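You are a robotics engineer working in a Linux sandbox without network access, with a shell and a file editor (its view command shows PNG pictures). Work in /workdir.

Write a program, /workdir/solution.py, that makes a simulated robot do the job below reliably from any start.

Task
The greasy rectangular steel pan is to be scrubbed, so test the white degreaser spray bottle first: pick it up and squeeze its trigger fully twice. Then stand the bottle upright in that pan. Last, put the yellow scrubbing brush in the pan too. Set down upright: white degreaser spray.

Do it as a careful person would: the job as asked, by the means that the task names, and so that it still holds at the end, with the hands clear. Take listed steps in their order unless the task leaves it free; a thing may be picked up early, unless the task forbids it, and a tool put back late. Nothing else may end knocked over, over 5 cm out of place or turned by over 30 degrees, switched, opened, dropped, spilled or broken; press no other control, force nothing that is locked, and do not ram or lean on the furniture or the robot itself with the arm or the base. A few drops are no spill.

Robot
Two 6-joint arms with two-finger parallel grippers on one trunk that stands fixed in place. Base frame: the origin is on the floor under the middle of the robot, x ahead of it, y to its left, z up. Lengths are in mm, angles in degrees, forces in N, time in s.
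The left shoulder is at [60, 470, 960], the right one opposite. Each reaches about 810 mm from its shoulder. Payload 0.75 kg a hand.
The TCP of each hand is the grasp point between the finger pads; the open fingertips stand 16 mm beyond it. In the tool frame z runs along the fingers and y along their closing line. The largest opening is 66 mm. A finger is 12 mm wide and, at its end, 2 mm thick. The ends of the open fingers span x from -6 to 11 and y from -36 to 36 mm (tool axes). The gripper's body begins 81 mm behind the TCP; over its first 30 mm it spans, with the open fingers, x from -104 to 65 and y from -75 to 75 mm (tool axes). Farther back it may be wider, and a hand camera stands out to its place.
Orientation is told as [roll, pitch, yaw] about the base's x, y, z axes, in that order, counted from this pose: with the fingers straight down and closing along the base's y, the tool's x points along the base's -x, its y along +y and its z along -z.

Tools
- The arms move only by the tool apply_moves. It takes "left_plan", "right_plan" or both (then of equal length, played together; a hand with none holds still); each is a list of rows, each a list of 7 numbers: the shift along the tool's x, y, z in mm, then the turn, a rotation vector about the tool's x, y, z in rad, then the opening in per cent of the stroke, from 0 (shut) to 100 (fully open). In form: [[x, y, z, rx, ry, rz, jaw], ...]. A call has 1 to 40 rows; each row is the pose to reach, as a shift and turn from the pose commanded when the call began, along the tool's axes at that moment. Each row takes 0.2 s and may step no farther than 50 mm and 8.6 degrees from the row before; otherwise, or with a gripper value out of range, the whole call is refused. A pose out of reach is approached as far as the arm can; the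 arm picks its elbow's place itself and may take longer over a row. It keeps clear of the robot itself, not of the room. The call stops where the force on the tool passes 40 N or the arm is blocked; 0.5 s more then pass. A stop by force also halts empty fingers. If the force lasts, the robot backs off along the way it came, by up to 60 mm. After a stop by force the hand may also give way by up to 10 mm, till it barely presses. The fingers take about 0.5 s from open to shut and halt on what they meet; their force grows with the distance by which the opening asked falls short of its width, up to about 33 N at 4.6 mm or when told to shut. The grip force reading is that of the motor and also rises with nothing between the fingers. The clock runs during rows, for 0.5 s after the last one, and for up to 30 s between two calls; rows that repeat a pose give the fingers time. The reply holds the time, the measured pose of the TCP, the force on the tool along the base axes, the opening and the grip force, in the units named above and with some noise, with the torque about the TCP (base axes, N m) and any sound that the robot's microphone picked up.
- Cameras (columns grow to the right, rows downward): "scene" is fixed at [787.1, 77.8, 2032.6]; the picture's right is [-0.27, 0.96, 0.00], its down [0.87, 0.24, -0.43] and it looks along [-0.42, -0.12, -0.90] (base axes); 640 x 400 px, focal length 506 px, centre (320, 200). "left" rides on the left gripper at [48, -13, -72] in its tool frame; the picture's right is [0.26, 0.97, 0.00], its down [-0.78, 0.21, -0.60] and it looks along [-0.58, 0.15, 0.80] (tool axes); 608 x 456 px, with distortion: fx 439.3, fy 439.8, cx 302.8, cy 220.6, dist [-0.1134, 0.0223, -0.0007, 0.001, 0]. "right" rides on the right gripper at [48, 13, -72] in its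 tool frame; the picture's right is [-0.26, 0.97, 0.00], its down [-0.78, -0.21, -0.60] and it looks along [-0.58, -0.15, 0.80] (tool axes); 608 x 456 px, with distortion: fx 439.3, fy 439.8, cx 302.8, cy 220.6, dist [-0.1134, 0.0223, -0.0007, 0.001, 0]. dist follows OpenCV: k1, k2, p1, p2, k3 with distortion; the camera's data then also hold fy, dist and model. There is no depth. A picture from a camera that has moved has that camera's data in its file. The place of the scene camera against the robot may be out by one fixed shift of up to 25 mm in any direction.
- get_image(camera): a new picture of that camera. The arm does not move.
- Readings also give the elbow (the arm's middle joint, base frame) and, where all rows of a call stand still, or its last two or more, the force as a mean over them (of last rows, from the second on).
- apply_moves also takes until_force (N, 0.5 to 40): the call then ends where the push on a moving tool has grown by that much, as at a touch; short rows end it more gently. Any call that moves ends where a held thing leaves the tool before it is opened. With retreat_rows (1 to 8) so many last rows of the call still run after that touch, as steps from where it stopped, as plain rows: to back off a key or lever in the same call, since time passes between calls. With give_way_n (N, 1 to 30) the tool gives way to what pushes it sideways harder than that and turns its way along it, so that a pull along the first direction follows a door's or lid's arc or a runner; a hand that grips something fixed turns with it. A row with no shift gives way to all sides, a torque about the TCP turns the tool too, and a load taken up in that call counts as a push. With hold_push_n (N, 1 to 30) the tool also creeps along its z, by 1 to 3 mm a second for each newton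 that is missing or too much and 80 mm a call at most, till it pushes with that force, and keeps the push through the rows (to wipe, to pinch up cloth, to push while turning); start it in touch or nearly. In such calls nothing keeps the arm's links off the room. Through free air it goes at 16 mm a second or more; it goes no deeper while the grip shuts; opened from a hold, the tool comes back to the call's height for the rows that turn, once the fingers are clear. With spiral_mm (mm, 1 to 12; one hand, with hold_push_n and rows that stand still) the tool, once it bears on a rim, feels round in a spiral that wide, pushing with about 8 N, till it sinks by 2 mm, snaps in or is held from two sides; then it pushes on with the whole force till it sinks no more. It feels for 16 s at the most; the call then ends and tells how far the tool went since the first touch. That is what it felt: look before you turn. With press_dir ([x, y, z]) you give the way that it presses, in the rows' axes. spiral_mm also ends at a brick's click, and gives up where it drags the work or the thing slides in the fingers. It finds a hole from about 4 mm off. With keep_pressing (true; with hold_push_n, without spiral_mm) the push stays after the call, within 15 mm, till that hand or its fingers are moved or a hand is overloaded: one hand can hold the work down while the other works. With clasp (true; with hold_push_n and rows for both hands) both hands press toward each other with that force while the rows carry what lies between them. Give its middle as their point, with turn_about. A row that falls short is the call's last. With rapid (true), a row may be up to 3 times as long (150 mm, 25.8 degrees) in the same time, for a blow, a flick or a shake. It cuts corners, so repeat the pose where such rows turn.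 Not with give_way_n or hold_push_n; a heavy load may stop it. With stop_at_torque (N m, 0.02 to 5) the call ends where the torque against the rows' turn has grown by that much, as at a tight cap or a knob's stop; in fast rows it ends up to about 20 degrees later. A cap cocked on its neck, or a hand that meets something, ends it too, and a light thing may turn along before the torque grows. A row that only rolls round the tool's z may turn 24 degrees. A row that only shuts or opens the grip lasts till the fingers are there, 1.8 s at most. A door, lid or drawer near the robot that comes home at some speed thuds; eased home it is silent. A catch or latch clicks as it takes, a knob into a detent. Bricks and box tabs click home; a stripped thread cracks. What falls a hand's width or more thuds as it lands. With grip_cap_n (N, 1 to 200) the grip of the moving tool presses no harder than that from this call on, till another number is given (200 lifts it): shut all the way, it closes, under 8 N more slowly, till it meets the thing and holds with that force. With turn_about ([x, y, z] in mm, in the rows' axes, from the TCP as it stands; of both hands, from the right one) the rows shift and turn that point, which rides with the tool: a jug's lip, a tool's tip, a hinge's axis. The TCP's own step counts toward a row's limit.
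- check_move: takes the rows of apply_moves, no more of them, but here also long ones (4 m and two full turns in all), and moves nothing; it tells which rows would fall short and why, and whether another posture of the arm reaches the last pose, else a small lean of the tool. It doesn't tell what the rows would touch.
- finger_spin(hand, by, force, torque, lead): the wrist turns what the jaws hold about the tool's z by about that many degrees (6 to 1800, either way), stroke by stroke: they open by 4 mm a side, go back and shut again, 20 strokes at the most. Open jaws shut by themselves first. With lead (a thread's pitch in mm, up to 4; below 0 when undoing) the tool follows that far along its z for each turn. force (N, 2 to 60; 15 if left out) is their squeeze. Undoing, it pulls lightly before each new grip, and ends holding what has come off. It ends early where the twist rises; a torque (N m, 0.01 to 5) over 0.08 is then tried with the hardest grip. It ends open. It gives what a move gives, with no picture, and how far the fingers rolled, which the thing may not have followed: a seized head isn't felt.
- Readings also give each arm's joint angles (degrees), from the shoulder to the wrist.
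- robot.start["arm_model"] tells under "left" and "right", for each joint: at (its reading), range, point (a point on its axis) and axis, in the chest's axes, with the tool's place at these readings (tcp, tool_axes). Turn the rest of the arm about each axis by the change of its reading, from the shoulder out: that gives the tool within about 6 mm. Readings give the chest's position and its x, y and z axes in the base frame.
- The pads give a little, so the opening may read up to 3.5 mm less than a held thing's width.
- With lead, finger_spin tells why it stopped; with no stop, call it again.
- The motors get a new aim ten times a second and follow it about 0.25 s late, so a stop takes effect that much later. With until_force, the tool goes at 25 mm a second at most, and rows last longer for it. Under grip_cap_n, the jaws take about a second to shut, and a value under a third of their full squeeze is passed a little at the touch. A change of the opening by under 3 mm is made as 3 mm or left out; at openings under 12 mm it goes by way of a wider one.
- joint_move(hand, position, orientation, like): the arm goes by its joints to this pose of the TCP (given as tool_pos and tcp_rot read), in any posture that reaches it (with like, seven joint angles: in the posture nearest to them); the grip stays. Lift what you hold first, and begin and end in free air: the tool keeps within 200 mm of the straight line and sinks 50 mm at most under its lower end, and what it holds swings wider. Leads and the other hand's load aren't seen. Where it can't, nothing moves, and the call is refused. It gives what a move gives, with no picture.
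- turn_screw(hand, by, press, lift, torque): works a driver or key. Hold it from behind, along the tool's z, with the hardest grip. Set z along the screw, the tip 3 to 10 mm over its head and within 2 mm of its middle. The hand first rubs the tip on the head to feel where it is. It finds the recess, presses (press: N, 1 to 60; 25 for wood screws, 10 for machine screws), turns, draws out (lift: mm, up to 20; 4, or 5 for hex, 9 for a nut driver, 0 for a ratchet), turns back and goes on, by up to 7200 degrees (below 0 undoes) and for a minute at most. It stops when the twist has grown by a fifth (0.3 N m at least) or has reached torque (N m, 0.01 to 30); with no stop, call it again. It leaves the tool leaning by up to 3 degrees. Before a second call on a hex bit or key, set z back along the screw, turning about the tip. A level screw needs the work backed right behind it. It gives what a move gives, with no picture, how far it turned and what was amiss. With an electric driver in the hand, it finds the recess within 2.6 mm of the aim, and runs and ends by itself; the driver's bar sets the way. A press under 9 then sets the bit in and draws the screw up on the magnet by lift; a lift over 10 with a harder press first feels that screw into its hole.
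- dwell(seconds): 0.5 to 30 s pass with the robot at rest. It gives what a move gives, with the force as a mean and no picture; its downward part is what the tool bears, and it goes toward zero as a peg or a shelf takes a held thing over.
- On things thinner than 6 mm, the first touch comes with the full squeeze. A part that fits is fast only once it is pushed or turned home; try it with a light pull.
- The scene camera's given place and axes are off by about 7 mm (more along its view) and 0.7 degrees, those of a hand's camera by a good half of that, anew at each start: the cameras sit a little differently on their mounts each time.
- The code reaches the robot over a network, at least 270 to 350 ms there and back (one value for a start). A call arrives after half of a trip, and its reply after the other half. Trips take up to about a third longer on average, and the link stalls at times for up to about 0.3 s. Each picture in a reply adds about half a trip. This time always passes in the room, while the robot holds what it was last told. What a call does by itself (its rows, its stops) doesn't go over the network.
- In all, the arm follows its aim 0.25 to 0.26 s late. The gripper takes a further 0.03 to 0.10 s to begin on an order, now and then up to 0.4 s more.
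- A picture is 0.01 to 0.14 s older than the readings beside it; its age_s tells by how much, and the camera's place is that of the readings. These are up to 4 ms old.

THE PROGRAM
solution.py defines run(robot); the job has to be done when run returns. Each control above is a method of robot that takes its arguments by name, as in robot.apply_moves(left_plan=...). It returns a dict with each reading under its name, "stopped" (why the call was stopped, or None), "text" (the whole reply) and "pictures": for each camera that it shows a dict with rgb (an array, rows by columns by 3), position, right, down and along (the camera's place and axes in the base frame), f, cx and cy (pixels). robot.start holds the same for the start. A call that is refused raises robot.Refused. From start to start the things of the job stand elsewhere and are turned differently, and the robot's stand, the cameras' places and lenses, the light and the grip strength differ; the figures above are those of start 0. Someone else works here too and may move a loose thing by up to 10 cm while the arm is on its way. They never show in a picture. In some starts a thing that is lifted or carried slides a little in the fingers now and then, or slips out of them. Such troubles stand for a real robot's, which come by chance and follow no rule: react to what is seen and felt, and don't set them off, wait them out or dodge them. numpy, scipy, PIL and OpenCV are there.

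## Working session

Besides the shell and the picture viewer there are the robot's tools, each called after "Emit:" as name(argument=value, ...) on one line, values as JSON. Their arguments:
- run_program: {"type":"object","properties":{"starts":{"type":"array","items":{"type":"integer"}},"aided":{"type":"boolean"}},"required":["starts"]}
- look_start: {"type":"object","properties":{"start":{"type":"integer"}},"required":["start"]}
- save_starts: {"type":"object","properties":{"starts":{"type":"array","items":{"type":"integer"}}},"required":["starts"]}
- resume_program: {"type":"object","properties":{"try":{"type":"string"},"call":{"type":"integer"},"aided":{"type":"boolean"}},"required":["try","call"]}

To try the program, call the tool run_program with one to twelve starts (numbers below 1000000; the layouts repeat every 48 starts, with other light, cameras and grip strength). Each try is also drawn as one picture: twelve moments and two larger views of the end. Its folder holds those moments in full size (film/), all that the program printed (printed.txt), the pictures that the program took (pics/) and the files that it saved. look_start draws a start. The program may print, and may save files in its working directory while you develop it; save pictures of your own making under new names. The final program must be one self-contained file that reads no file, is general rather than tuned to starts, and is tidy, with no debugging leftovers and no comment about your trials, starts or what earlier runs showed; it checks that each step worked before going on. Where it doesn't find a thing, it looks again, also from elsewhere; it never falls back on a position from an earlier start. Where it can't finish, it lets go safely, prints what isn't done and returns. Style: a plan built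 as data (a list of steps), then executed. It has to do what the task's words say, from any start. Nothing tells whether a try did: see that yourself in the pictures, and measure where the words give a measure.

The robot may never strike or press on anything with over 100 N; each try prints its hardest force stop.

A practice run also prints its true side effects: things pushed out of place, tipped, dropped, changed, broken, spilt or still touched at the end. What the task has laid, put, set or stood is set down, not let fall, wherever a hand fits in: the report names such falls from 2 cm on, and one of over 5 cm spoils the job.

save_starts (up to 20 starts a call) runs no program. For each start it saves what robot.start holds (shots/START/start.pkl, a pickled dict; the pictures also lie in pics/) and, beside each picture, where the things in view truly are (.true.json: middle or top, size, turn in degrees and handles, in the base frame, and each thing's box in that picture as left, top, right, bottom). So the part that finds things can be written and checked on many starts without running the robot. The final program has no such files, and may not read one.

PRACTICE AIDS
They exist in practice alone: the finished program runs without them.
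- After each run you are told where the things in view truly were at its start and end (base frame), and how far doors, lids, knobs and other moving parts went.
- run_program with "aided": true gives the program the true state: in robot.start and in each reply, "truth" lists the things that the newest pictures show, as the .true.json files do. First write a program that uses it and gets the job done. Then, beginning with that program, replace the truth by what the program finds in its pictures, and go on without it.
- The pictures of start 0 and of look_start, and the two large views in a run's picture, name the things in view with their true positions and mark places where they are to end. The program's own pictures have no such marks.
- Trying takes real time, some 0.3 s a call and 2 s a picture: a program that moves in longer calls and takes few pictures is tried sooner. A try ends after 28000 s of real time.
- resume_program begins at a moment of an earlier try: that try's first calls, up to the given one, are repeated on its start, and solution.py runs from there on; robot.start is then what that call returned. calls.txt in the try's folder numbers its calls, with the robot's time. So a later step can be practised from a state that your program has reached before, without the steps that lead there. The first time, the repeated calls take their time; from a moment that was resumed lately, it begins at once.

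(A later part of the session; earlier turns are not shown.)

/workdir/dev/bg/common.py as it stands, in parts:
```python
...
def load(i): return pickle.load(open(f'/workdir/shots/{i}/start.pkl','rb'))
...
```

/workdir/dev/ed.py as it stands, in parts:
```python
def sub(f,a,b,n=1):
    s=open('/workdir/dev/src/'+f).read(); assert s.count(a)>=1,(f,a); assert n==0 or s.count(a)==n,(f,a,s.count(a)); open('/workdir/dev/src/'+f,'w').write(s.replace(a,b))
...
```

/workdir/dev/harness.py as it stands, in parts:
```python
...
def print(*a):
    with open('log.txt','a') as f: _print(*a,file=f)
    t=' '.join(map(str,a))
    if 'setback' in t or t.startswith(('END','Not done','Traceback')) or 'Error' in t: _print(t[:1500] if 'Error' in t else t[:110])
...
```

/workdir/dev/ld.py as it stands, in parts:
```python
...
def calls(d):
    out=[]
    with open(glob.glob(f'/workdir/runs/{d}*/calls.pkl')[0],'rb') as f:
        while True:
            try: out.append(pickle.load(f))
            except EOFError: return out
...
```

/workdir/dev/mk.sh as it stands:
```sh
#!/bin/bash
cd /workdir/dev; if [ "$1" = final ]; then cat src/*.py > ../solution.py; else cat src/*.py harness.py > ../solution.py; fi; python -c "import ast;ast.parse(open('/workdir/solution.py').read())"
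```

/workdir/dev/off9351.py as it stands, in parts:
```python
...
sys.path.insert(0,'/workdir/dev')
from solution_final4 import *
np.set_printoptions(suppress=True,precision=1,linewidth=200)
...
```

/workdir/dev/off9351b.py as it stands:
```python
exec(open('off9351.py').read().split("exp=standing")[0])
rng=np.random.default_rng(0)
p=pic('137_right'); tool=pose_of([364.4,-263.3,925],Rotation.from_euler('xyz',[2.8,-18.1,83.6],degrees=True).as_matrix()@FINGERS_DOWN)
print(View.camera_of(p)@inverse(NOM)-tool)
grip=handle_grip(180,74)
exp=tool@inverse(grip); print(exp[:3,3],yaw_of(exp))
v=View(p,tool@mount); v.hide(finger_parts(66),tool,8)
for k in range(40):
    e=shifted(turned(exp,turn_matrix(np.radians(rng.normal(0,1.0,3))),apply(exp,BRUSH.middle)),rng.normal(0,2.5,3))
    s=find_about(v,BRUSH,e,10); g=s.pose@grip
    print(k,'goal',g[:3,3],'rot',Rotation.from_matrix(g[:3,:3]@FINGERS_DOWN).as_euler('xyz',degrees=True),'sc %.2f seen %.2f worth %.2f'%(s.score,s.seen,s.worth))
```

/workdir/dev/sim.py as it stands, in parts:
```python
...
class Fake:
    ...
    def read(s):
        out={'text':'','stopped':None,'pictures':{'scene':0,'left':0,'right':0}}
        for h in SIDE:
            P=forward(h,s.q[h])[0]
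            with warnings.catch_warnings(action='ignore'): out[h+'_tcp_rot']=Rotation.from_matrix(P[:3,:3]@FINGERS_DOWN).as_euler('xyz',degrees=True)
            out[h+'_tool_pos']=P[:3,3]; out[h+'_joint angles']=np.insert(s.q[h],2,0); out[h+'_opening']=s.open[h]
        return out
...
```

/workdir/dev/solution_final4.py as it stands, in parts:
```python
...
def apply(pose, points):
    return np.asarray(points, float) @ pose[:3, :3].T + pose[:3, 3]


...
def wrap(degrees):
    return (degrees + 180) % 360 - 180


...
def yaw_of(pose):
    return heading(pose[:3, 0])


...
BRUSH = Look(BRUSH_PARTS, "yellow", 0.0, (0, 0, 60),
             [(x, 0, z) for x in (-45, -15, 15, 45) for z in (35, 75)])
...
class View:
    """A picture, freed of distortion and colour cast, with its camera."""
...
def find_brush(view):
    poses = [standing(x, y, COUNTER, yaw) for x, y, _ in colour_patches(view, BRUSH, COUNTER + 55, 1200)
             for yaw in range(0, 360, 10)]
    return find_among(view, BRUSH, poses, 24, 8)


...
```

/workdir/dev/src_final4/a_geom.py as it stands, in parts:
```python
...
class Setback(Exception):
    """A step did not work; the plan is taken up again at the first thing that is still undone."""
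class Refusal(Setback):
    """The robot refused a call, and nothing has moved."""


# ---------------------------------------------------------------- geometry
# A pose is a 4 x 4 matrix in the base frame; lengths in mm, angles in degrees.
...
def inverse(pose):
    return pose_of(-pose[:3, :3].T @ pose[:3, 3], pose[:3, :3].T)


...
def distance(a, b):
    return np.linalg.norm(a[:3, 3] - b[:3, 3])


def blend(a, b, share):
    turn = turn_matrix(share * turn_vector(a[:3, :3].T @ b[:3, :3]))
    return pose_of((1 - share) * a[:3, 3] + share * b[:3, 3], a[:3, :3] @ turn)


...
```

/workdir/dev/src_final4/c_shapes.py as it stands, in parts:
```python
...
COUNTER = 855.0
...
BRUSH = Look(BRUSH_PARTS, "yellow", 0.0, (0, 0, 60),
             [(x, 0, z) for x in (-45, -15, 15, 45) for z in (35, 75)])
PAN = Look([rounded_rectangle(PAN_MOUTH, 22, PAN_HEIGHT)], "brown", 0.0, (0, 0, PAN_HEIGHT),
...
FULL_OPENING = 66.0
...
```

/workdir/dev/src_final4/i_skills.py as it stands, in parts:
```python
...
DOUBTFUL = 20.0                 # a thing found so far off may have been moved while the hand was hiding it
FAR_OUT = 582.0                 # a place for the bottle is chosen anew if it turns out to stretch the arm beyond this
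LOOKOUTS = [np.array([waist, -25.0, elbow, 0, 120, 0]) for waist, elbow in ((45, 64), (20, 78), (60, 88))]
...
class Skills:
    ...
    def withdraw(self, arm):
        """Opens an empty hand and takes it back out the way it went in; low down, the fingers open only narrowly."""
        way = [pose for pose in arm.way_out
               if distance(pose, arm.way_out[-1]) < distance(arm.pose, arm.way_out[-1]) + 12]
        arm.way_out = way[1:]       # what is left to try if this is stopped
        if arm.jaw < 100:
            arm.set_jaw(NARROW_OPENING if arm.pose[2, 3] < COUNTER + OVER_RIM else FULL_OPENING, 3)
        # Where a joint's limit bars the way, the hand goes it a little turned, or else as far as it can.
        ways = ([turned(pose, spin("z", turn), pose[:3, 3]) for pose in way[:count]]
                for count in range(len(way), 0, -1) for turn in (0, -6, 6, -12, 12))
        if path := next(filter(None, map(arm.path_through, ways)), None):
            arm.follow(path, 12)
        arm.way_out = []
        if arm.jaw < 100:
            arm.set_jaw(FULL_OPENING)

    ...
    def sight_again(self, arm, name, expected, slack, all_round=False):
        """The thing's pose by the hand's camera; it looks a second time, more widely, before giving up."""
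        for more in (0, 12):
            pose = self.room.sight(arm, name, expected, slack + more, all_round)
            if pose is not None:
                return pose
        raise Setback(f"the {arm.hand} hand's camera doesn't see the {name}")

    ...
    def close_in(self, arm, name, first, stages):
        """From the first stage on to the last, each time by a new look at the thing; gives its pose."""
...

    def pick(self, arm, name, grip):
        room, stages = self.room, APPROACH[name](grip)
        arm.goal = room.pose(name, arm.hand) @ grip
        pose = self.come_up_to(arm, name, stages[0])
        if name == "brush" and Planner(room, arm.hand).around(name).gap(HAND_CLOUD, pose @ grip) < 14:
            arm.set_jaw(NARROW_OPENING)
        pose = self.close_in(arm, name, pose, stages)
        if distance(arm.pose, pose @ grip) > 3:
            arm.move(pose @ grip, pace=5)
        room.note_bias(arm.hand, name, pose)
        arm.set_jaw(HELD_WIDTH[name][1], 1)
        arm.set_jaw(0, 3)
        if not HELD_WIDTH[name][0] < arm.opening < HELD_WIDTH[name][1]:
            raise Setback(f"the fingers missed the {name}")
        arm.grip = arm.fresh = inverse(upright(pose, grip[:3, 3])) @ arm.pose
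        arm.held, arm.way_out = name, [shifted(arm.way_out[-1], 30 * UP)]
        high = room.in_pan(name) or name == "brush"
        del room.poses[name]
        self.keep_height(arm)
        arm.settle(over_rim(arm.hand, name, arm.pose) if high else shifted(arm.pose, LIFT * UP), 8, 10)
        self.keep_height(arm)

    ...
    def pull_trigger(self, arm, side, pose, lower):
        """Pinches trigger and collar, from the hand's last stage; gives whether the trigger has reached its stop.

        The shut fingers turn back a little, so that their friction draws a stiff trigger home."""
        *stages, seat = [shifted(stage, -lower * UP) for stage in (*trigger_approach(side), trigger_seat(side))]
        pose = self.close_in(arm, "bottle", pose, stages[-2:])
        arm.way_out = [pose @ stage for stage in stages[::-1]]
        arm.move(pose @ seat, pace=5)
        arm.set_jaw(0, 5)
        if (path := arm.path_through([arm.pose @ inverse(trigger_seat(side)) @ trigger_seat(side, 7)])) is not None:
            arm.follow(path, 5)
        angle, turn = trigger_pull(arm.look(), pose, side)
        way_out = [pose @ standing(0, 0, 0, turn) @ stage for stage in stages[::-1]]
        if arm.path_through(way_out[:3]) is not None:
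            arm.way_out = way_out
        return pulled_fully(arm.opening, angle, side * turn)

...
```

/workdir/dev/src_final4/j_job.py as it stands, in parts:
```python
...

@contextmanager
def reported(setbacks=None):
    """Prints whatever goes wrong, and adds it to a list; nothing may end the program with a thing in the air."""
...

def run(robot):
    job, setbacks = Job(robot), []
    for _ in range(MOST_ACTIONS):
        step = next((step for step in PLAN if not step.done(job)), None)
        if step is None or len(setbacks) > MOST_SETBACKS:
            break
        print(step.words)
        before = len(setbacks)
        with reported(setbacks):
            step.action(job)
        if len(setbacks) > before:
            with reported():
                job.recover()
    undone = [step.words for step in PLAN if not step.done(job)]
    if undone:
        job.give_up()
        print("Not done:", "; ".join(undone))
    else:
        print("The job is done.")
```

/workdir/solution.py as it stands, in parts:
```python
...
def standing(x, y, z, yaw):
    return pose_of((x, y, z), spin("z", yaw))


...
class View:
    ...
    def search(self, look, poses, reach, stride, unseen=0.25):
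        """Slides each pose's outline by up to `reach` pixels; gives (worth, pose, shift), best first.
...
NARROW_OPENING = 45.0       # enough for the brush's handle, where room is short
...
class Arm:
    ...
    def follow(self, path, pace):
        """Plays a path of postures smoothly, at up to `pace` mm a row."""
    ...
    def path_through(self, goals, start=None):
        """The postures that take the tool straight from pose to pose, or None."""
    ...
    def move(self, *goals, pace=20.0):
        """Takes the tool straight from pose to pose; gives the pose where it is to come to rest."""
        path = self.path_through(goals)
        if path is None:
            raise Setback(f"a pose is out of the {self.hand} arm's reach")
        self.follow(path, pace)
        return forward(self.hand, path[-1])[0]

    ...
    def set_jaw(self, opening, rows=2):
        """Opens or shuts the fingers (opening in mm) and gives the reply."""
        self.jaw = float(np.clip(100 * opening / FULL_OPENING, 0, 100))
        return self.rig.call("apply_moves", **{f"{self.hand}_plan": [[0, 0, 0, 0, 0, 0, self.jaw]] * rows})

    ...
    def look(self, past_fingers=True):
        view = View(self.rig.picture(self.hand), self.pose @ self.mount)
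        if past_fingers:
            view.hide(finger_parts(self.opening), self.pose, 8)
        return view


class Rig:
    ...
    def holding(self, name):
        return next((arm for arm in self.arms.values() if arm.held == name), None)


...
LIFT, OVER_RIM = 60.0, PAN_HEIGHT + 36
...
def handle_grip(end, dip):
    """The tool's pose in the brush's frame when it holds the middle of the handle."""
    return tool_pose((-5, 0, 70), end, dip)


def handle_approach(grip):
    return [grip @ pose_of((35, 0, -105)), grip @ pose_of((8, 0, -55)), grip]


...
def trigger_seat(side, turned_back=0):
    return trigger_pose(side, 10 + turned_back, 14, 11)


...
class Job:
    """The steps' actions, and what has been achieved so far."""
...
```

```bash
cd /workdir/dev; cat > e_fix5.py <<'E'
from ed import *
sub('c_shapes.py','[(x, 0, z) for x in (-45, -15, 15, 45) for z in (35, 75)])','[(x, y, z) for x in (-45, -15, 15, 45) for y in (-8, 0, 8) for z in (35, 75)])')
# reported() moves up beside Setback
s=open('src/j_job.py').read(); i=s.index('@contextmanager\ndef reported'); j=s.index('def run(robot)')
block=s[i:j]; open('src/j_job.py','w').write(s[:i]+s[j:])
sub('a_geom.py','''    """The robot refused a call, and nothing has moved."""


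''','''    """The robot refused a call, and nothing has moved."""


'''+block)
sub('i_skills.py','''        if arm.jaw < 100:
            arm.set_jaw(NARROW_OPENING if arm.pose[2, 3] < COUNTER + OVER_RIM else FULL_OPENING, 3)
''','''        if arm.jaw < 100:
            narrow = max(NARROW_OPENING, arm.opening + 14 if arm.jaw < 100 * NARROW_OPENING / FULL_OPENING else 0)
            arm.set_jaw(narrow if arm.pose[2, 3] < COUNTER + OVER_RIM else FULL_OPENING, 3)
''')
sub('i_skills.py','''    def pick(self, arm, name, grip):
''','''    def seat(self, arm, name, pose, grip):
        """Makes the last correction of a grip; a large one goes in steps, each checked by a new look."""
        for _ in range(4):
            off = distance(arm.pose, pose @ grip)
            if off > 3:
                arm.move(blend(arm.pose, pose @ grip, min(BLIND_STEP / off, 1)), pace=5)
            if off <= BLIND_STEP:
                return pose
            pose = self.sight_again(arm, name, arm.pose @ inverse(grip), 10)
        if distance(arm.pose, pose @ grip) > 1.5 * BLIND_STEP:
            raise Setback(f"the fingers don't get to their place on the {name}")
        return pose

    def pick(self, arm, name, grip):
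''')
sub('i_skills.py','''        pose = self.close_in(arm, name, pose, stages)
        if distance(arm.pose, pose @ grip) > 3:
            arm.move(pose @ grip, pace=5)
''','''        pose = self.seat(arm, name, self.close_in(arm, name, pose, stages), grip)
''')
sub('i_skills.py','''FAR_OUT = 582.0 ''','''BLIND_STEP = 9.0                # open fingers round a thing move no farther than this on one picture's word
FAR_OUT = 582.0 ''')
sub('i_skills.py','''        arm.set_jaw(0, 5)
        if (path := arm.path_through([arm.pose @ inverse(trigger_seat(side)) @ trigger_seat(side, 7)])) is not None:
            arm.follow(path, 5)
''','''        with reported():        # the trigger may be home although a move is stopped, and then the pull counts
            arm.set_jaw(0, 5)
            if path := arm.path_through([arm.pose @ inverse(trigger_seat(side)) @ trigger_seat(side, 7)]):
                arm.follow(path, 5)
        if not self.rig.holding("bottle"):
            raise Setback("the bottle is no longer held")
''')
E
python e_fix5.py; ./mk.sh final; python lint.py; grep -n "set_jaw" src/*.py | cut -c1-150; sed -n 18,45p src/a_geom.py; cp ../solution.py solution_new.py
sed -i 's/from solution_final4/from solution_new/' off9351.py; python off9351b.py | awk '{print $0}' | cut -c1-100 | awk 'NR>5' | grep -vc "927\." ; cd ..; python - <<'E'
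import re,glob,numpy as np
# how large were the last corrections in the logged picks
D={'brush':[], 'bottle':[]}
for f in glob.glob('runs/05[134]_start*/log.txt')+glob.glob('runs/04[34]_start*/log.txt'):
    last={}
    for l in open(f):
        m=re.search(r'\] #\d+ [lr] (brush|bottle) sc .* tcp \[(.*)\]',l)
        if m: last[m[1]]=np.array(m[2].split(),float)
        m=re.search(r'picked \w+ (\w+)',l)
        if m and m[1] in last:
            t=last[m[1]]; D[m[1]].append(np.linalg.norm(t-(-5,0,70)) if m[1]=='brush' else np.hypot(np.hypot(*t[:2])-4,t[2]-209.5))
for k,v in D.items(): print(k,len(v),np.percentile(v,[50,80,95,100]).round(1))
E
```

```text
shadows .spin s
shadows .standing x
shadows .standing y
shadows .standing z
shadows .backed distance
shadows .forward waist
shadows .forward elbow
shadows .wrist_postures s
shadows .leaning elbow
shadows .overload elbow
shadows .lathe z
shadows .plate x
shadows .plate z
shadows .plate y
shadows .slab x
shadows .slab y
shadows .slab s
shadows .slab z
shadows .tube x
shadows .tube z
shadows .rounded_rectangle z
shadows .bottle_look z
shadows .finger_parts z
shadows .finger_parts low
shadows .finger_parts high
shadows .finger_parts x
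shadows .finger_parts y
shadows .View.__init__ high
shadows .View.__init__ low
shadows .View.at_height z
shadows .View.outline s
shadows .View.outline.genexpr x
shadows .View.channel high
shadows .View.channel low
shadows .View.fit inside
shadows .best_of.lambda s
shadows .surest.lambda s
shadows .colour_patches z
shadows .area_cells x
shadows .area_cells y
shadows .find_pan x
shadows .find_pan y
shadows .find_brush x
shadows .find_brush y
shadows .find_bottle x
shadows .find_bottle y
shadows .find_from_afar x
shadows .find_from_afar y
shadows .find_from_afar.genexpr s
shadows .trigger_pull s
shadows .pivoted_brush.lambda s
shadows .collar_sights.shade z
shadows .bottle_slide.lambda s
shadows .corners_of low
shadows .corners_of high
shadows .cloud_of low
shadows .cloud_of high
shadows .arm_solids elbow
shadows .Obstacles.__init__ low
shadows .Obstacles.__init__ high
shadows .Obstacles.arm_gap elbow
shadows .Arm.lag.energy elbow
shadows .Room.unseen x
shadows .Room.unseen y
shadows .Room.overview box
shadows .Room.look_out x
shadows .Room.look_out y
shadows .Planner.stations x
shadows .Planner.stations y
shadows .Planner.counter_places x
shadows .Planner.counter_places y
shadows .Planner.spot_below inside
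shadows .Planner.bottle_places x
shadows .Planner.bottle_places y
shadows .Planner.brush_places x
shadows .Planner.brush_places y
shadows .Choices.brush_way x
shadows .Choices.brush_way y
shadows .Skills.pick high
shadows .Skills.line_up inside
shadows .Skills.put_in_pan inside
unused in anywhere {'pose'}
once []
long [] lines 2375
src/f_robot.py:148:    def set_jaw(self, opening, rows=2):
src/i_skills.py:76:            arm.set_jaw(narrow if arm.pose[2, 3] < COUNTER + OVER_RIM else FULL_OPENING, 3)
src/i_skills.py:84:            arm.set_jaw(FULL_OPENING)
src/i_skills.py:220:            arm.set_jaw(NARROW_OPENING)
src/i_skills.py:223:        arm.set_jaw(HELD_WIDTH[name][1], 1)
src/i_skills.py:224:        arm.set_jaw(0, 3)
src/i_skills.py:264:        arm.set_jaw(HELD_WIDTH[name][1], 2)
src/i_skills.py:356:            arm.set_jaw(0, 5)
src/i_skills.py:369:        arm.set_jaw(FULL_OPENING, 3)


class Setback(Exception):
    """A step did not work; the plan is taken up again at the first thing that is still undone."""


class Refusal(Setback):
    """The robot refused a call, and nothing has moved."""


@contextmanager
def reported(setbacks=None):
    """Prints whatever goes wrong, and adds it to a list; nothing may end the program with a thing in the air."""
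    try:
        yield
    except Exception as setback:
        print(f"  setback: {setback if isinstance(setback, Setback) else repr(setback)}")
        if setbacks is not None:
            setbacks.append(setback)


# ---------------------------------------------------------------- geometry
# A pose is a 4 x 4 matrix in the base frame; lengths in mm, angles in degrees.

UP = np.array([0.0, 0.0, 1.0])


def spin(axis, degrees):
0
brush 83 [ 3.5  5.3  7.5 10.5]
bottle 84 [1.7 2.6 3.7 5. ]
```

```bash
cd /workdir/dev; cat > t_scene.py <<'E'
import os
os.environ['OMP_NUM_THREADS']='1'; os.environ['OPENBLAS_NUM_THREADS']='1'
import sys,glob,pickle,json,numpy as np,cv2,multiprocessing as mp
cv2.setNumThreads(1)
sys.path.insert(0,'/workdir/dev')
import solution_final4 as A, solution_new as B
def one(f):
    r=pickle.load(open(f,'rb')); t=r['truth'].get('scrubbing brush')
    if not t or any(v[0]=='brush' for v in r['held'].values()): return None
    p=dict(r['pic']); p['rgb']=cv2.imdecode(p['rgb'],1); out=[]
    for M in (A,B):
        s=M.find_brush(M.View(p))
        out.append((*M.apply(s.pose,M.BRUSH.middle)[:2],M.yaw_of(s.pose),s.score,abs(M.wrap(M.yaw_of(s.pose)-t['yaw']))) if s else (0,0,0,0,999))
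    return f,out
if __name__=='__main__':
    fs=[f for b in ('044','051','053','054') for r in sorted(glob.glob(f'/workdir/runs/{b}_start*')) for f in (lambda L:[L[0],L[len(L)//2],L[-1]])(sorted(glob.glob(r+'/rec*_scene.pkl')))]
    with mp.Pool(2) as P: res=[x for x in P.imap_unordered(one,fs,4) if x]
    R=np.array([o for _,o in res]); print(len(R),'pictures')
    for i,n in enumerate(('old','new')): print(n,'yaw right',(R[:,i,4]<15).sum(),'flipped',(abs(R[:,i,4]-180)<15).sum(),'score>0.5',(R[:,i,3]>0.5).sum(),'median score',np.median(R[:,i,3]).round(2))
    for f,o in res:
        if np.hypot(o[0][0]-o[1][0],o[0][1]-o[1][1])>6 or abs(A.wrap(o[0][2]-o[1][2]))>10: print(f[14:],np.round(o,2).tolist())
E
time timeout 560 python t_scene.py
```

```text
141 pictures
old yaw right 134 flipped 2 score>0.5 133 median score 0.88
new yaw right 134 flipped 3 score>0.5 133 median score 0.88
051_start8027/rec99_scene.pkl [[342.14, -354.74, 138.93, 0.07, 62.93], [328.17, -302.24, -102.21, 0.57, 178.21]]
real	0m33.885s
user	1m0.953s
sys	0m4.321s
```

```bash
cd /workdir/dev; python - <<'E'
from ed import *
sub('i_skills.py','''            narrow = max(NARROW_OPENING, arm.opening + 14 if arm.jaw < 100 * NARROW_OPENING / FULL_OPENING else 0)
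            arm.set_jaw(narrow if arm.pose[2, 3] < COUNTER + OVER_RIM else FULL_OPENING, 3)
''','''            width = NARROW_OPENING if arm.pose[2, 3] < COUNTER + OVER_RIM else FULL_OPENING
            pinching = arm.opening > arm.jaw * FULL_OPENING / 100 + 3
            arm.set_jaw(max(width, arm.opening + 12) if pinching else width, 3)
''')
sub('i_skills.py','''"""Opens an empty hand and takes it back out the way it went in; low down, the fingers open only narrowly."""''','''"""Frees a hand and takes it back out the way it went in; low down, the fingers open no wider than needed."""''')
E
./mk.sh final; cp ../solution.py solution_new.py; python lint.py | grep -v shadows; cat >> ../solution.py <<'E'

def run(robot):
    job=Job(robot); arm=job.rig.arms['right']; arm.jaw=0.0
    pose=standing(361,-265,855,-95); arm.way_out=[pose@s for s in handle_approach(handle_grip(180,74))[1::-1]]
    print(arm.opening); job.skills.withdraw(arm); print(arm.opening,arm.pose[:3,3])
E
```

```text
unused in anywhere {'pose'}
once []
long [] lines 2376
```

Emit:
resume_program(try="073_start9351", call=115)

```text
start 9351: the program ran to its end; ended at 273 s after 2 calls; force stops 0; side effects: none; picture: runs/078_start9351/film.png
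truly, at the start (base frame, mm): white degreaser spray middle [469.0, -227.0, 1010.0], turned 11.0 degrees; degreaser trigger middle [436.0, -233.0, 1120.0], turned to -0.0 degrees (shut 0.0, open 22.0); gastro pan top [451.0, 20.0, 859.0], turned -86.0 degrees; scrubbing brush middle [360.0, -280.0, 897.0], turned -92.0 degrees; steam pan middle [451.0, 20.0, 905.0], turned -86.0 degrees; sponge middle [750.0, 455.0, 871.0]
truly, at the end (base frame, mm): white degreaser spray middle [438.0, 96.0, 1014.0], turned 10.0 degrees; degreaser trigger middle [405.0, 90.0, 1124.0], turned to -0.0 degrees (shut 0.0, open 22.0); gastro pan top [451.0, 20.0, 859.0], turned -86.0 degrees; scrubbing brush middle [368.0, -278.0, 897.0], turned -93.0 degrees; steam pan middle [451.0, 20.0, 905.0], turned -86.0 degrees; carrot end middle [639.0, -175.0, 863.0], turned -10.0 degrees; utensil drawer middle [519.0, -405.0, 704.0], slid to 0.0 (shut 0.0, open 400.0); carrot end middle [679.0, -190.0, 863.0], turned -90.0 degrees; carrot end middle [704.0, -230.0, 863.0], turned -50.0 degrees; steel scourer middle [694.0, -500.0, 872.0], turned -90.0 degrees
truly, parts that move: degreaser trigger turns from 0 (shut) to 22 (open) degrees: -0 at the start, -0 to -0 on the way, -0 at the end; utensil drawer slides from 0 (shut) to 400 (open) mm: 0 at the start, 0 to 0 on the way, 0 at the end; towel drawer slides from 0 (shut) to 400 (open) mm: 0 at the start, 0 to 0 on the way, 0 at the end
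55.1
66.1 [ 356.4 -322.8 1011.1]
```

```bash
cd /workdir/dev; ./mk.sh final; md5sum ../solution.py solution_new.py; rm -rf src_final5; cp -r src src_final5
```

```text
7a1ecc717a0134740b6f07784b57b7fe  ../solution.py
7a1ecc717a0134740b6f07784b57b7fe  solution_new.py
```

Emit:
run_program(starts=[9351,9375,9402,9406,9410,9414,9418,9422,9426,9430,9434,9438])

```text
start 9351: the program ran to its end; ended at 334 s after 148 calls; force stops 0; side effects: none; picture: runs/079_start9351/film.png
truly, at the start (base frame, mm): white degreaser spray middle [469.0, -227.0, 1010.0], turned 11.0 degrees; degreaser trigger middle [436.0, -233.0, 1120.0], turned to -0.0 degrees (shut 0.0, open 22.0); gastro pan top [451.0, 20.0, 859.0], turned -86.0 degrees; scrubbing brush middle [360.0, -280.0, 897.0], turned -92.0 degrees; steam pan middle [451.0, 20.0, 905.0], turned -86.0 degrees; sponge middle [750.0, 455.0, 871.0]
truly, at the end (base frame, mm): white degreaser spray middle [438.0, 99.0, 1014.0], turned 19.0 degrees; degreaser trigger middle [406.0, 89.0, 1124.0], turned to -0.0 degrees (shut 0.0, open 22.0); gastro pan top [451.0, 20.0, 859.0], turned -86.0 degrees; scrubbing brush middle [436.0, -45.0, 901.0], turned -143.0 degrees; steam pan middle [451.0, 20.0, 905.0], turned -86.0 degrees
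truly, parts that move: degreaser trigger turns from 0 (shut) to 22 (open) degrees: -0 at the start, -0 to 22 on the way, -0 at the end; utensil drawer slides from 0 (shut) to 400 (open) mm: 0 at the start, 0 to 0 on the way, 0 at the end; dish soap pump slides from 0 (shut) to 20 (open) mm: -0 at the start, -0 to -0 on the way, -0 at the end
take the hands out of the view
find the pan, the bottle and the brush
pick up the bottle
bring the free hand to the trigger
squeeze the trigger fully
squeeze the trigger fully again
stand the bottle upright in the pan
pick up the brush
put the brush in the pan
take the hands clear and look the work over
The job is done.

start 9375: the program ran to its end; ended at 490 s after 233 calls; force stops 0; side effects: none; picture: runs/079_start9375/film.png
truly, at the start (base frame, mm): white degreaser spray middle [626.0, -151.0, 1010.0], turned -31.0 degrees; degreaser trigger middle [598.0, -134.0, 1120.0], turned to -0.0 degrees (shut 0.0, open 22.0); gastro pan top [504.0, 126.0, 859.0], turned -81.0 degrees; scrubbing brush middle [380.0, -351.0, 897.0], turned 25.0 degrees; steam pan middle [504.0, 126.0, 905.0], turned -81.0 degrees
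truly, at the end (base frame, mm): white degreaser spray middle [465.0, 43.0, 1014.0], turned -39.0 degrees; degreaser trigger middle [439.0, 64.0, 1124.0], turned to -0.0 degrees (shut 0.0, open 22.0); gastro pan top [504.0, 126.0, 859.0], turned -81.0 degrees; scrubbing brush middle [535.0, 175.0, 901.0], turned 113.0 degrees; steam pan middle [504.0, 126.0, 905.0], turned -81.0 degrees
truly, parts that move: degreaser trigger turns from 0 (shut) to 22 (open) degrees: -0 at the start, -0 to 22 on the way, -0 at the end; sanitiser pump slides from 0 (shut) to 20 (open) mm: -0 at the start, -0 to -0 on the way, -0 at the end; dish soap pump slides from 0 (shut) to 20 (open) mm: -0 at the start, -0 to -0 on the way, -0 at the end; utensil drawer slides from 0 (shut) to 400 (open) mm: 0 at the start, 0 to 0 on the way, 0 at the end
take the hands out of the view
find the pan, the bottle and the brush
pick up the bottle
bring the free hand to the trigger
pick up the bottle
bring the free hand to the trigger
squeeze the trigger fully
squeeze the trigger fully again
stand the bottle upright in the pan
pick up the brush
put the brush in the pan
pick up the brush
put the brush in the pan
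take the hands clear and look the work over
The job is done.

start 9402: the program ran to its end; ended at 345 s after 158 calls; force stops 0; side effects: none; picture: runs/079_start9402/film.png
truly, at the start (base frame, mm): white degreaser spray middle [449.0, -342.0, 1010.0], turned 22.0 degrees; degreaser trigger middle [418.0, -355.0, 1120.0], turned to -0.0 degrees (shut 0.0, open 22.0); gastro pan top [390.0, 2.0, 859.0], turned -173.0 degrees; scrubbing brush middle [300.0, -308.0, 897.0], turned 89.0 degrees; steam pan middle [390.0, 2.0, 905.0], turned -173.0 degrees; sponge middle [700.0, 455.0, 871.0]; baked-on ramekin middle [515.0, -700.0, 878.0], turned -90.0 degrees; steel scourer middle [675.0, -500.0, 872.0], turned -90.0 degrees
truly, at the end (base frame, mm): white degreaser spray middle [440.0, 49.0, 1014.0], turned 26.0 degrees; degreaser trigger middle [410.0, 35.0, 1124.0], turned to -0.0 degrees (shut 0.0, open 22.0); gastro pan top [390.0, 2.0, 859.0], turned -173.0 degrees; scrubbing brush middle [316.0, 0.0, 901.0], turned 115.0 degrees; steam pan middle [390.0, 2.0, 905.0], turned -173.0 degrees
truly, parts that move: degreaser trigger turns from 0 (shut) to 22 (open) degrees: -0 at the start, -0 to 22 on the way, -0 at the end; utensil drawer slides from 0 (shut) to 400 (open) mm: 0 at the start, 0 to 0 on the way, 0 at the end; dish soap pump slides from 0 (shut) to 20 (open) mm: -0 at the start, -0 to -0 on the way, -0 at the end
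take the hands out of the view
find the pan, the bottle and the brush
pick up the bottle
bring the free hand to the trigger
squeeze the trigger fully
squeeze the trigger fully again
stand the bottle upright in the pan
pick up the brush
put the brush in the pan
take the hands clear and look the work over
The job is done.

start 9406: the program ran to its end; ended at 522 s after 236 calls; force stops 0; side effects: none; picture: runs/079_start9406/film.png
truly, at the start (base frame, mm): white degreaser spray middle [458.0, -168.0, 1010.0], turned 150.0 degrees; degreaser trigger middle [487.0, -185.0, 1120.0], turned to -0.0 degrees (shut 0.0, open 22.0); gastro pan top [386.0, 98.0, 859.0], turned 175.0 degrees; scrubbing brush middle [284.0, -272.0, 897.0], turned 98.0 degrees; steam pan middle [386.0, 98.0, 905.0], turned 175.0 degrees; carrot end middle [627.0, -125.0, 863.0], turned -10.0 degrees
truly, at the end (base frame, mm): white degreaser spray middle [453.0, 96.0, 1014.0], turned -171.0 degrees; degreaser trigger middle [486.0, 101.0, 1124.0], turned to -0.0 degrees (shut 0.0, open 22.0); scrubbing brush middle [334.0, 108.0, 901.0], turned 59.0 degrees; steam pan middle [386.0, 98.0, 905.0], turned 175.0 degrees
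truly, parts that move: degreaser trigger turns from 0 (shut) to 22 (open) degrees: -0 at the start, -0 to 22 on the way, -0 at the end; sanitiser pump slides from 0 (shut) to 20 (open) mm: -0 at the start, -0 to -0 on the way, -0 at the end; utensil drawer slides from 0 (shut) to 400 (open) mm: 0 at the start, 0 to 0 on the way, 0 at the end; dish soap pump slides from 0 (shut) to 20 (open) mm: -0 at the start, -0 to -0 on the way, -0 at the end
take the hands out of the view
find the pan, the bottle and the brush
pick up the bottle
  setback: the bottle has been moved
find the pan, the bottle and the brush
pick up the bottle
bring the free hand to the trigger
pick up the bottle
bring the free hand to the trigger
squeeze the trigger fully
squeeze the trigger fully again
stand the bottle upright in the pan
pick up the brush
put the brush in the pan
take the hands clear and look the work over
The job is done.

start 9410: the program ran to its end; ended at 520 s after 247 calls; force stops 0; side effects: none; picture: runs/079_start9410/film.png
truly, at the start (base frame, mm): white degreaser spray middle [427.0, -38.0, 1010.0], turned -140.0 degrees; gastro pan top [404.0, 328.0, 859.0], turned -16.0 degrees; scrubbing brush middle [320.0, -192.0, 897.0], turned 176.0 degrees; steam pan middle [404.0, 328.0, 905.0], turned -16.0 degrees; baked-on ramekin middle [549.0, -450.0, 878.0], turned -90.0 degrees
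truly, at the end (base frame, mm): white degreaser spray middle [500.0, 355.0, 1014.0], turned -142.0 degrees; degreaser trigger middle [527.0, 376.0, 1124.0], turned to -0.0 degrees (shut 0.0, open 22.0); gastro pan top [404.0, 328.0, 859.0], turned -16.0 degrees; scrubbing brush middle [364.0, 299.0, 901.0], turned -33.0 degrees; steam pan middle [404.0, 328.0, 905.0], turned -16.0 degrees
truly, parts that move: utensil drawer slides from 0 (shut) to 400 (open) mm: 0 at the start, 0 to 0 on the way, 0 at the end; degreaser trigger turns from 0 (shut) to 22 (open) degrees: -0 at the start, -0 to 22 on the way, -0 at the end; sanitiser pump slides from 0 (shut) to 20 (open) mm: -0 at the start, -0 to -0 on the way, -0 at the end
take the hands out of the view
find the pan, the bottle and the brush
pick up the bottle
bring the free hand to the trigger
pick up the bottle
bring the free hand to the trigger
squeeze the trigger fully
squeeze the trigger fully again
stand the bottle upright in the pan
pick up the brush
  setback: the brush has been moved
pick up the brush
put the brush in the pan
pick up the brush
put the brush in the pan
take the hands clear and look the work over
The job is done.

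start 9414: the program ran to its end; ended at 329 s after 154 calls; force stops 0; side effects: none; picture: runs/079_start9414/film.png
truly, at the start (base frame, mm): white degreaser spray middle [569.0, -347.0, 1010.0], turned 150.0 degrees; degreaser trigger middle [598.0, -364.0, 1120.0], turned to -0.0 degrees (shut 0.0, open 22.0); gastro pan top [470.0, -29.0, 859.0], turned 0.0 degrees; scrubbing brush middle [397.0, -257.0, 897.0], turned -31.0 degrees; steam pan middle [470.0, -29.0, 905.0], turned 0.0 degrees; sponge middle [700.0, 455.0, 871.0]
truly, at the end (base frame, mm): white degreaser spray middle [521.0, -3.0, 1014.0], turned 179.0 degrees; degreaser trigger middle [554.0, -3.0, 1124.0], turned to -0.0 degrees (shut 0.0, open 22.0); scrubbing brush middle [393.0, -46.0, 901.0], turned -103.0 degrees; steam pan middle [470.0, -29.0, 905.0], turned 0.0 degrees
truly, parts that move: degreaser trigger turns from 0 (shut) to 22 (open) degrees: -0 at the start, -0 to 22 on the way, -0 at the end; sanitiser pump slides from 0 (shut) to 20 (open) mm: -0 at the start, -0 to -0 on the way, -0 at the end; dish soap pump slides from 0 (shut) to 20 (open) mm: -0 at the start, -0 to -0 on the way, -0 at the end; utensil drawer slides from 0 (shut) to 400 (open) mm: 0 at the start, 0 to 0 on the way, 0 at the end
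take the hands out of the view
find the pan, the bottle and the brush
pick up the bottle
bring the free hand to the trigger
squeeze the trigger fully
squeeze the trigger fully again
stand the bottle upright in the pan
pick up the brush
put the brush in the pan
take the hands clear and look the work over
find the pan, the bottle and the brush
take the hands clear and look the work over
The job is done.

start 9418: the program ran to its end; ended at 599 s after 289 calls; force stops 1, the hardest at 40 N; side effects: none; picture: runs/079_start9418/film.png
truly, at the start (base frame, mm): white degreaser spray middle [621.0, -172.0, 1010.0], turned 137.0 degrees; degreaser trigger middle [646.0, -194.0, 1120.0], turned to -0.0 degrees (shut 0.0, open 22.0); gastro pan top [484.0, 181.0, 859.0], turned -85.0 degrees; scrubbing brush middle [447.0, -236.0, 897.0], turned 105.0 degrees; steam pan middle [484.0, 181.0, 905.0], turned -85.0 degrees
truly, at the end (base frame, mm): white degreaser spray middle [446.0, 99.0, 1014.0], turned -174.0 degrees; degreaser trigger middle [479.0, 102.0, 1124.0], turned to -0.0 degrees (shut 0.0, open 22.0); gastro pan top [484.0, 181.0, 859.0], turned -85.0 degrees; scrubbing brush middle [528.0, 192.0, 901.0], turned -70.0 degrees; steam pan middle [484.0, 181.0, 905.0], turned -85.0 degrees
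truly, parts that move: degreaser trigger turns from 0 (shut) to 22 (open) degrees: -0 at the start, -0 to 22 on the way, -0 at the end; sanitiser pump slides from 0 (shut) to 20 (open) mm: -0 at the start, -0 to -0 on the way, -0 at the end; dish soap pump slides from 0 (shut) to 20 (open) mm: -0 at the start, -0 to -0 on the way, -0 at the end; utensil drawer slides from 0 (shut) to 400 (open) mm: 0 at the start, 0 to 0 on the way, 0 at the end
take the hands out of the view
find the pan, the bottle and the brush
pick up the bottle
bring the free hand to the trigger
squeeze the trigger fully
  setback: a move was stopped: stopped in row 20 (left hand): the force on the tool passed its limit at 40 N (the readings are from after the stop) (hand on the other arm); the commanded pose is now the measured one
bring the free hand to the trigger
squeeze the trigger fully again
stand the bottle upright in the pan
pick up the brush
  setback: the brush has turned in the fingers
put the brush in the pan
pick up the brush
  setback: the brush has been moved
pick up the brush
put the brush in the pan
pick up the brush
put the brush in the pan
take the hands clear and look the work over
The job is done.

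start 9422: the program ran to its end; ended at 322 s after 146 calls; force stops 0; side effects: none; picture: runs/079_start9422/film.png
truly, at the start (base frame, mm): white degreaser spray middle [529.0, -296.0, 1010.0], turned -54.0 degrees; degreaser trigger middle [509.0, -269.0, 1120.0], turned to -0.0 degrees (shut 0.0, open 22.0); gastro pan top [389.0, 77.0, 859.0], turned 90.0 degrees; scrubbing brush middle [329.0, -266.0, 897.0], turned -59.0 degrees; steam pan middle [389.0, 77.0, 905.0], turned 90.0 degrees; sponge middle [700.0, 505.0, 871.0]; carrot end middle [592.0, -125.0, 863.0], turned -10.0 degrees; steel scourer middle [647.0, -450.0, 872.0], turned -90.0 degrees; carrot end middle [632.0, -140.0, 863.0], turned -90.0 degrees; carrot end middle [657.0, -180.0, 863.0], turned -50.0 degrees
truly, at the end (base frame, mm): white degreaser spray middle [345.0, 179.0, 1014.0], turned -47.0 degrees; degreaser trigger middle [322.0, 203.0, 1124.0], turned to -0.0 degrees (shut 0.0, open 22.0); gastro pan top [389.0, 77.0, 859.0], turned 90.0 degrees; scrubbing brush middle [364.0, 23.0, 901.0], turned -133.0 degrees; steam pan middle [389.0, 77.0, 905.0], turned 90.0 degrees; baked-on ramekin middle [487.0, -650.0, 878.0], turned -90.0 degrees
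truly, parts that move: degreaser trigger turns from 0 (shut) to 22 (open) degrees: -0 at the start, -0 to 22 on the way, -0 at the end; utensil drawer slides from 0 (shut) to 400 (open) mm: 0 at the start, 0 to 0 on the way, 0 at the end; dish soap pump slides from 0 (shut) to 20 (open) mm: -0 at the start, -0 to -0 on the way, -0 at the end; sanitiser pump slides from 0 (shut) to 20 (open) mm: -0 at the start, -0 to -0 on the way, -0 at the end; towel drawer slides from 0 (shut) to 400 (open) mm: 0 at the start, 0 to 0 on the way, 0 at the end
take the hands out of the view
find the pan, the bottle and the brush
pick up the bottle
bring the free hand to the trigger
squeeze the trigger fully
squeeze the trigger fully again
stand the bottle upright in the pan
pick up the brush
put the brush in the pan
take the hands clear and look the work over
The job is done.

start 9426: the program ran to its end; ended at 459 s after 209 calls; force stops 0; side effects: none; picture: runs/079_start9426/film.png
truly, at the start (base frame, mm): white degreaser spray middle [562.0, -204.0, 1010.0], turned -153.0 degrees; degreaser trigger middle [592.0, -189.0, 1120.0], turned to -0.0 degrees (shut 0.0, open 22.0); gastro pan top [434.0, 135.0, 859.0], turned -164.0 degrees; scrubbing brush middle [335.0, -278.0, 897.0], turned -16.0 degrees; steam pan middle [434.0, 135.0, 905.0], turned -164.0 degrees
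truly, at the end (base frame, mm): white degreaser spray middle [505.0, 120.0, 1014.0], turned -38.0 degrees; degreaser trigger middle [478.0, 141.0, 1124.0], turned to -0.0 degrees (shut 0.0, open 22.0); scrubbing brush middle [402.0, 106.0, 901.0], turned 64.0 degrees; steam pan middle [434.0, 135.0, 905.0], turned -164.0 degrees
truly, parts that move: degreaser trigger turns from 0 (shut) to 22 (open) degrees: -0 at the start, -0 to 22 on the way, -0 at the end; dish soap pump slides from 0 (shut) to 20 (open) mm: -0 at the start, -0 to -0 on the way, -0 at the end; sanitiser pump slides from 0 (shut) to 20 (open) mm: -0 at the start, -0 to -0 on the way, -0 at the end; utensil drawer slides from 0 (shut) to 400 (open) mm: 0 at the start, 0 to 0 on the way, 0 at the end; towel drawer slides from 0 (shut) to 400 (open) mm: 0 at the start, 0 to 0 on the way, 0 at the end
take the hands out of the view
find the pan, the bottle and the brush
pick up the bottle
bring the free hand to the trigger
squeeze the trigger fully
squeeze the trigger fully again
stand the bottle upright in the pan
  setback: the bottle's place in the pan is farther out than it seemed
stand the bottle upright in the pan
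pick up the bottle
stand the bottle upright in the pan
pick up the brush
put the brush in the pan
take the hands clear and look the work over
The job is done.

start 9430: the program ran to its end; ended at 303 s after 140 calls; force stops 0; side effects: none; picture: runs/079_start9430/film.png
truly, at the start (base frame, mm): white degreaser spray middle [493.0, -243.0, 1010.0], turned -159.0 degrees; degreaser trigger middle [524.0, -231.0, 1120.0], turned to -0.0 degrees (shut 0.0, open 22.0); gastro pan top [380.0, -8.0, 859.0], turned -3.0 degrees; scrubbing brush middle [435.0, -374.0, 897.0], turned 161.0 degrees; steam pan middle [380.0, -8.0, 905.0], turned -3.0 degrees; sponge middle [700.0, 455.0, 871.0]
truly, at the end (base frame, mm): white degreaser spray middle [467.0, 34.0, 1014.0], turned -179.0 degrees; degreaser trigger middle [500.0, 34.0, 1124.0], turned to -0.0 degrees (shut 0.0, open 22.0); gastro pan top [380.0, -8.0, 859.0], turned -3.0 degrees; scrubbing brush middle [336.0, -44.0, 901.0], turned 159.0 degrees; steam pan middle [380.0, -8.0, 905.0], turned -3.0 degrees
truly, parts that move: degreaser trigger turns from 0 (shut) to 22 (open) degrees: -0 at the start, -0 to 22 on the way, -0 at the end; utensil drawer slides from 0 (shut) to 400 (open) mm: 0 at the start, 0 to 0 on the way, 0 at the end; dish soap pump slides from 0 (shut) to 20 (open) mm: -0 at the start, -0 to -0 on the way, -0 at the end; towel drawer slides from 0 (shut) to 400 (open) mm: 0 at the start, 0 to 0 on the way, 0 at the end
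take the hands out of the view
find the pan, the bottle and the brush
pick up the bottle
bring the free hand to the trigger
squeeze the trigger fully
squeeze the trigger fully again
stand the bottle upright in the pan
pick up the brush
put the brush in the pan
take the hands clear and look the work over
The job is done.

start 9434: the program ran to its end; ended at 393 s after 181 calls; force stops 0; side effects: none; picture: runs/079_start9434/film.png
truly, at the start (base frame, mm): white degreaser spray middle [517.0, -212.0, 1010.0], turned 31.0 degrees; degreaser trigger middle [488.0, -229.0, 1120.0], turned to -0.0 degrees (shut 0.0, open 22.0); gastro pan top [455.0, 51.0, 859.0], turned 88.0 degrees; scrubbing brush middle [391.0, -412.0, 897.0], turned -171.0 degrees; steam pan middle [455.0, 51.0, 905.0], turned 88.0 degrees; sponge middle [700.0, 505.0, 871.0]
truly, at the end (base frame, mm): white degreaser spray middle [402.0, 140.0, 1014.0], turned -41.0 degrees; degreaser trigger middle [377.0, 162.0, 1124.0], turned to -0.0 degrees (shut 0.0, open 22.0); gastro pan top [455.0, 51.0, 859.0], turned 88.0 degrees; scrubbing brush middle [441.0, -9.0, 901.0], turned -151.0 degrees; steam pan middle [455.0, 51.0, 905.0], turned 88.0 degrees
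truly, parts that move: degreaser trigger turns from 0 (shut) to 22 (open) degrees: -0 at the start, -0 to 22 on the way, -0 at the end; sanitiser pump slides from 0 (shut) to 20 (open) mm: -0 at the start, -0 to -0 on the way, -0 at the end; dish soap pump slides from 0 (shut) to 20 (open) mm: -0 at the start, -0 to -0 on the way, -0 at the end; utensil drawer slides from 0 (shut) to 400 (open) mm: 0 at the start, 0 to 0 on the way, 0 at the end
take the hands out of the view
find the pan, the bottle and the brush
pick up the bottle
bring the free hand to the trigger
pick up the bottle
bring the free hand to the trigger
squeeze the trigger fully
squeeze the trigger fully again
stand the bottle upright in the pan
pick up the brush
put the brush in the pan
take the hands clear and look the work over
The job is done.

start 9438: the program ran to its end; ended at 390 s after 162 calls; force stops 0; side effects: none; picture: runs/079_start9438/film.png
truly, at the start (base frame, mm): white degreaser spray middle [597.0, -185.0, 1010.0], turned -33.0 degrees; degreaser trigger middle [568.0, -166.0, 1120.0], turned to -0.0 degrees (shut 0.0, open 22.0); gastro pan top [428.0, 98.0, 859.0], turned 82.0 degrees; scrubbing brush middle [451.0, -401.0, 897.0], turned 68.0 degrees; steam pan middle [428.0, 98.0, 905.0], turned 82.0 degrees
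truly, at the end (base frame, mm): white degreaser spray middle [462.0, 126.0, 1014.0], turned -9.0 degrees; degreaser trigger middle [428.0, 131.0, 1124.0], turned to -0.0 degrees (shut 0.0, open 22.0); gastro pan top [428.0, 98.0, 859.0], turned 82.0 degrees; scrubbing brush middle [369.0, 89.0, 901.0], turned 82.0 degrees; steam pan middle [428.0, 98.0, 905.0], turned 82.0 degrees
truly, parts that move: degreaser trigger turns from 0 (shut) to 22 (open) degrees: -0 at the start, -0 to 22 on the way, -0 at the end; sanitiser pump slides from 0 (shut) to 20 (open) mm: -0 at the start, -0 to -0 on the way, -0 at the end; dish soap pump slides from 0 (shut) to 20 (open) mm: -0 at the start, -0 to -0 on the way, -0 at the end; utensil drawer slides from 0 (shut) to 400 (open) mm: 0 at the start, 0 to 0 on the way, 0 at the end; towel drawer slides from 0 (shut) to 400 (open) mm: 0 at the start, 0 to 0 on the way, 0 at the end
take the hands out of the view
find the pan, the bottle and the brush
pick up the bottle
bring the free hand to the trigger
squeeze the trigger fully
squeeze the trigger fully again
stand the bottle upright in the pan
  setback: the right arm fell short of its way
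stand the bottle upright in the pan
pick up the brush
put the brush in the pan
take the hands clear and look the work over
The job is done.
```

```bash
cd /workdir; python dev/chk.py 079 | cut -c1-150; cat > dev/calls.py <<'E'
import glob,os,sys
r='/workdir/runs/'+sys.argv[1]
L=[l.split() for l in open(r+'/calls.txt')]
pics=sorted((int(os.path.basename(p).split('_')[0]),os.path.basename(p)) for p in glob.glob(r+'/pics/*.png')); pics=[p for p in pics if p[0]>0]
k=0; out=[]
for l in L:
    if l[3]=='get_image': out.append(f"{l[0]}:{l[1]}:{pics[k][1][:-4]}"); k+=1
    else: out.append(f"{l[0]}:{l[1]}:{l[3][0]}")
print(' '.join(out[int(sys.argv[2]):int(sys.argv[3])]))
E
python dev/calls.py 079_start9418 30 100; python - <<'E'
from PIL import Image
a,b=Image.open('/tmp/pulls.png'),Image.open('/tmp/ends.png'); b=b.resize((a.width,int(b.height*a.width/b.width)))
im=Image.new('RGB',(a.width,a.height+b.height)); im.paste(a,(0,0)); im.paste(b,(0,a.height)); im.resize((1400,int(im.height*1400/im.width))).save('/tmp/both.png')
E
```

```text
079_start9351 2 pulls | s2 r9 l5 r1 l3 r1 l3 s1 r2 s1 r1 s2 r2 s1 r5 s2 r1 s1
079_start9375 2 pulls | s2 r2 s2 r7 s1 r9 l6 r1 l3 r1 l3 s1 r2 s1 r1 s2 r7 s1 l8 s1 l1 s1
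079_start9402 2 pulls | s2 r10 l5 r1 l3 r1 l3 s1 r2 s2 r1 s2 r2 s2 r6 s1 r1 s1
079_start9406 2 pulls | s1 l1 s4 l1 s2 r2 s2 r6 s1 r2 s2 r7 l6 r1 l3 r1 l3 s1 r2 s1 r2 s2 r2 s1 r5 s1 r1 s1
079_start9410 2 pulls | s2 r2 s2 r6 s1 l9 r5 l1 r3 l1 r3 s1 l2 s2 l1 s4 r7 s1 l7 s2 l1 s1
079_start9414 2 pulls | s2 r2 s1 r7 l6 r1 l3 r1 l3 s1 r2 s3 r1 s2 r8 s2 r1 s3
079_start9418 2 pulls | s2 r2 s2 r7 l6 r1 l2 s1 r2 l6 r1 l3 s1 r2 s2 r1 s2 r6 s1 r1 s3 r7 s1 l2 s1 l6 s2 l1 s1
079_start9422 2 pulls | s2 r2 s1 r7 l5 r1 l3 r1 l3 s1 r2 s2 r1 s2 r2 s1 r6 s1 r1 s1
079_start9426 2 pulls | s2 r2 s1 r8 l6 r1 l3 r1 l4 s1 r2 s3 r2 s1 r2 s1 r6 s1 r2 s2 r1 s2 r2 s1 r5 s2 r1 s1
079_start9430 2 pulls | s2 r2 s1 r7 l6 r1 l3 r1 l3 s1 r2 s2 r1 s2 r7 s1 r1 s1
079_start9434 2 pulls | s2 r2 s1 r6 s1 r10 l5 r1 l3 r1 l3 s1 r2 s2 r1 s2 r7 s2 r1 s1
079_start9438 2 pulls | s2 r2 s1 r7 l5 r1 l3 r1 l3 s1 r1 s2 r2 s1 r1 s2 r2 s1 r5 s1 r1 s1
31:61.8:a 32:62.1:039_right 33:63.6:a 34:65.3:a 35:65.6:043_right 36:69.2:a 37:71.0:a 38:71.3:047_right 39:86.4:a 40:90.4:a 41:94.8:a 42:96.5:a 43:96.8:054_right 44:99.0:a 45:99.4:056_right 46:101.4:j 47:102.9:j 48:104.5:j 49:104.8:061_left 50:107.4:a 51:107.7:064_left 52:111.7:a 53:112.0:066_left 54:115.0:a 55:115.4:069_left 56:118.3:a 57:118.6:071_left 58:122.0:a 59:122.3:074_left 60:122.9:075_right 61:125.6:a 62:125.9:077_left 63:135.1:a 64:140.5:a 65:142.5:a 66:145.7:a 67:146.0:084_left 68:150.9:a 69:155.6:a 70:160.4:a 71:162.1:j 72:163.6:j 73:165.1:j 74:166.7:j 75:167.0:094_scene 76:174.0:a 77:176.0:a 78:176.3:098_right 79:177.1:099_right 80:179.0:j 81:180.5:j 82:181.9:j 83:182.2:103_left 84:184.6:a 85:184.9:105_left 86:189.8:a 87:190.1:108_left 88:193.2:a 89:193.5:110_left 90:196.4:a 91:196.7:112_left 92:199.9:a 93:200.2:115_left 94:200.8:116_right 95:203.5:a 96:203.8:118_left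 97:213.0:a 98:221.8:a 99:223.0:a 100:225.1:a
```

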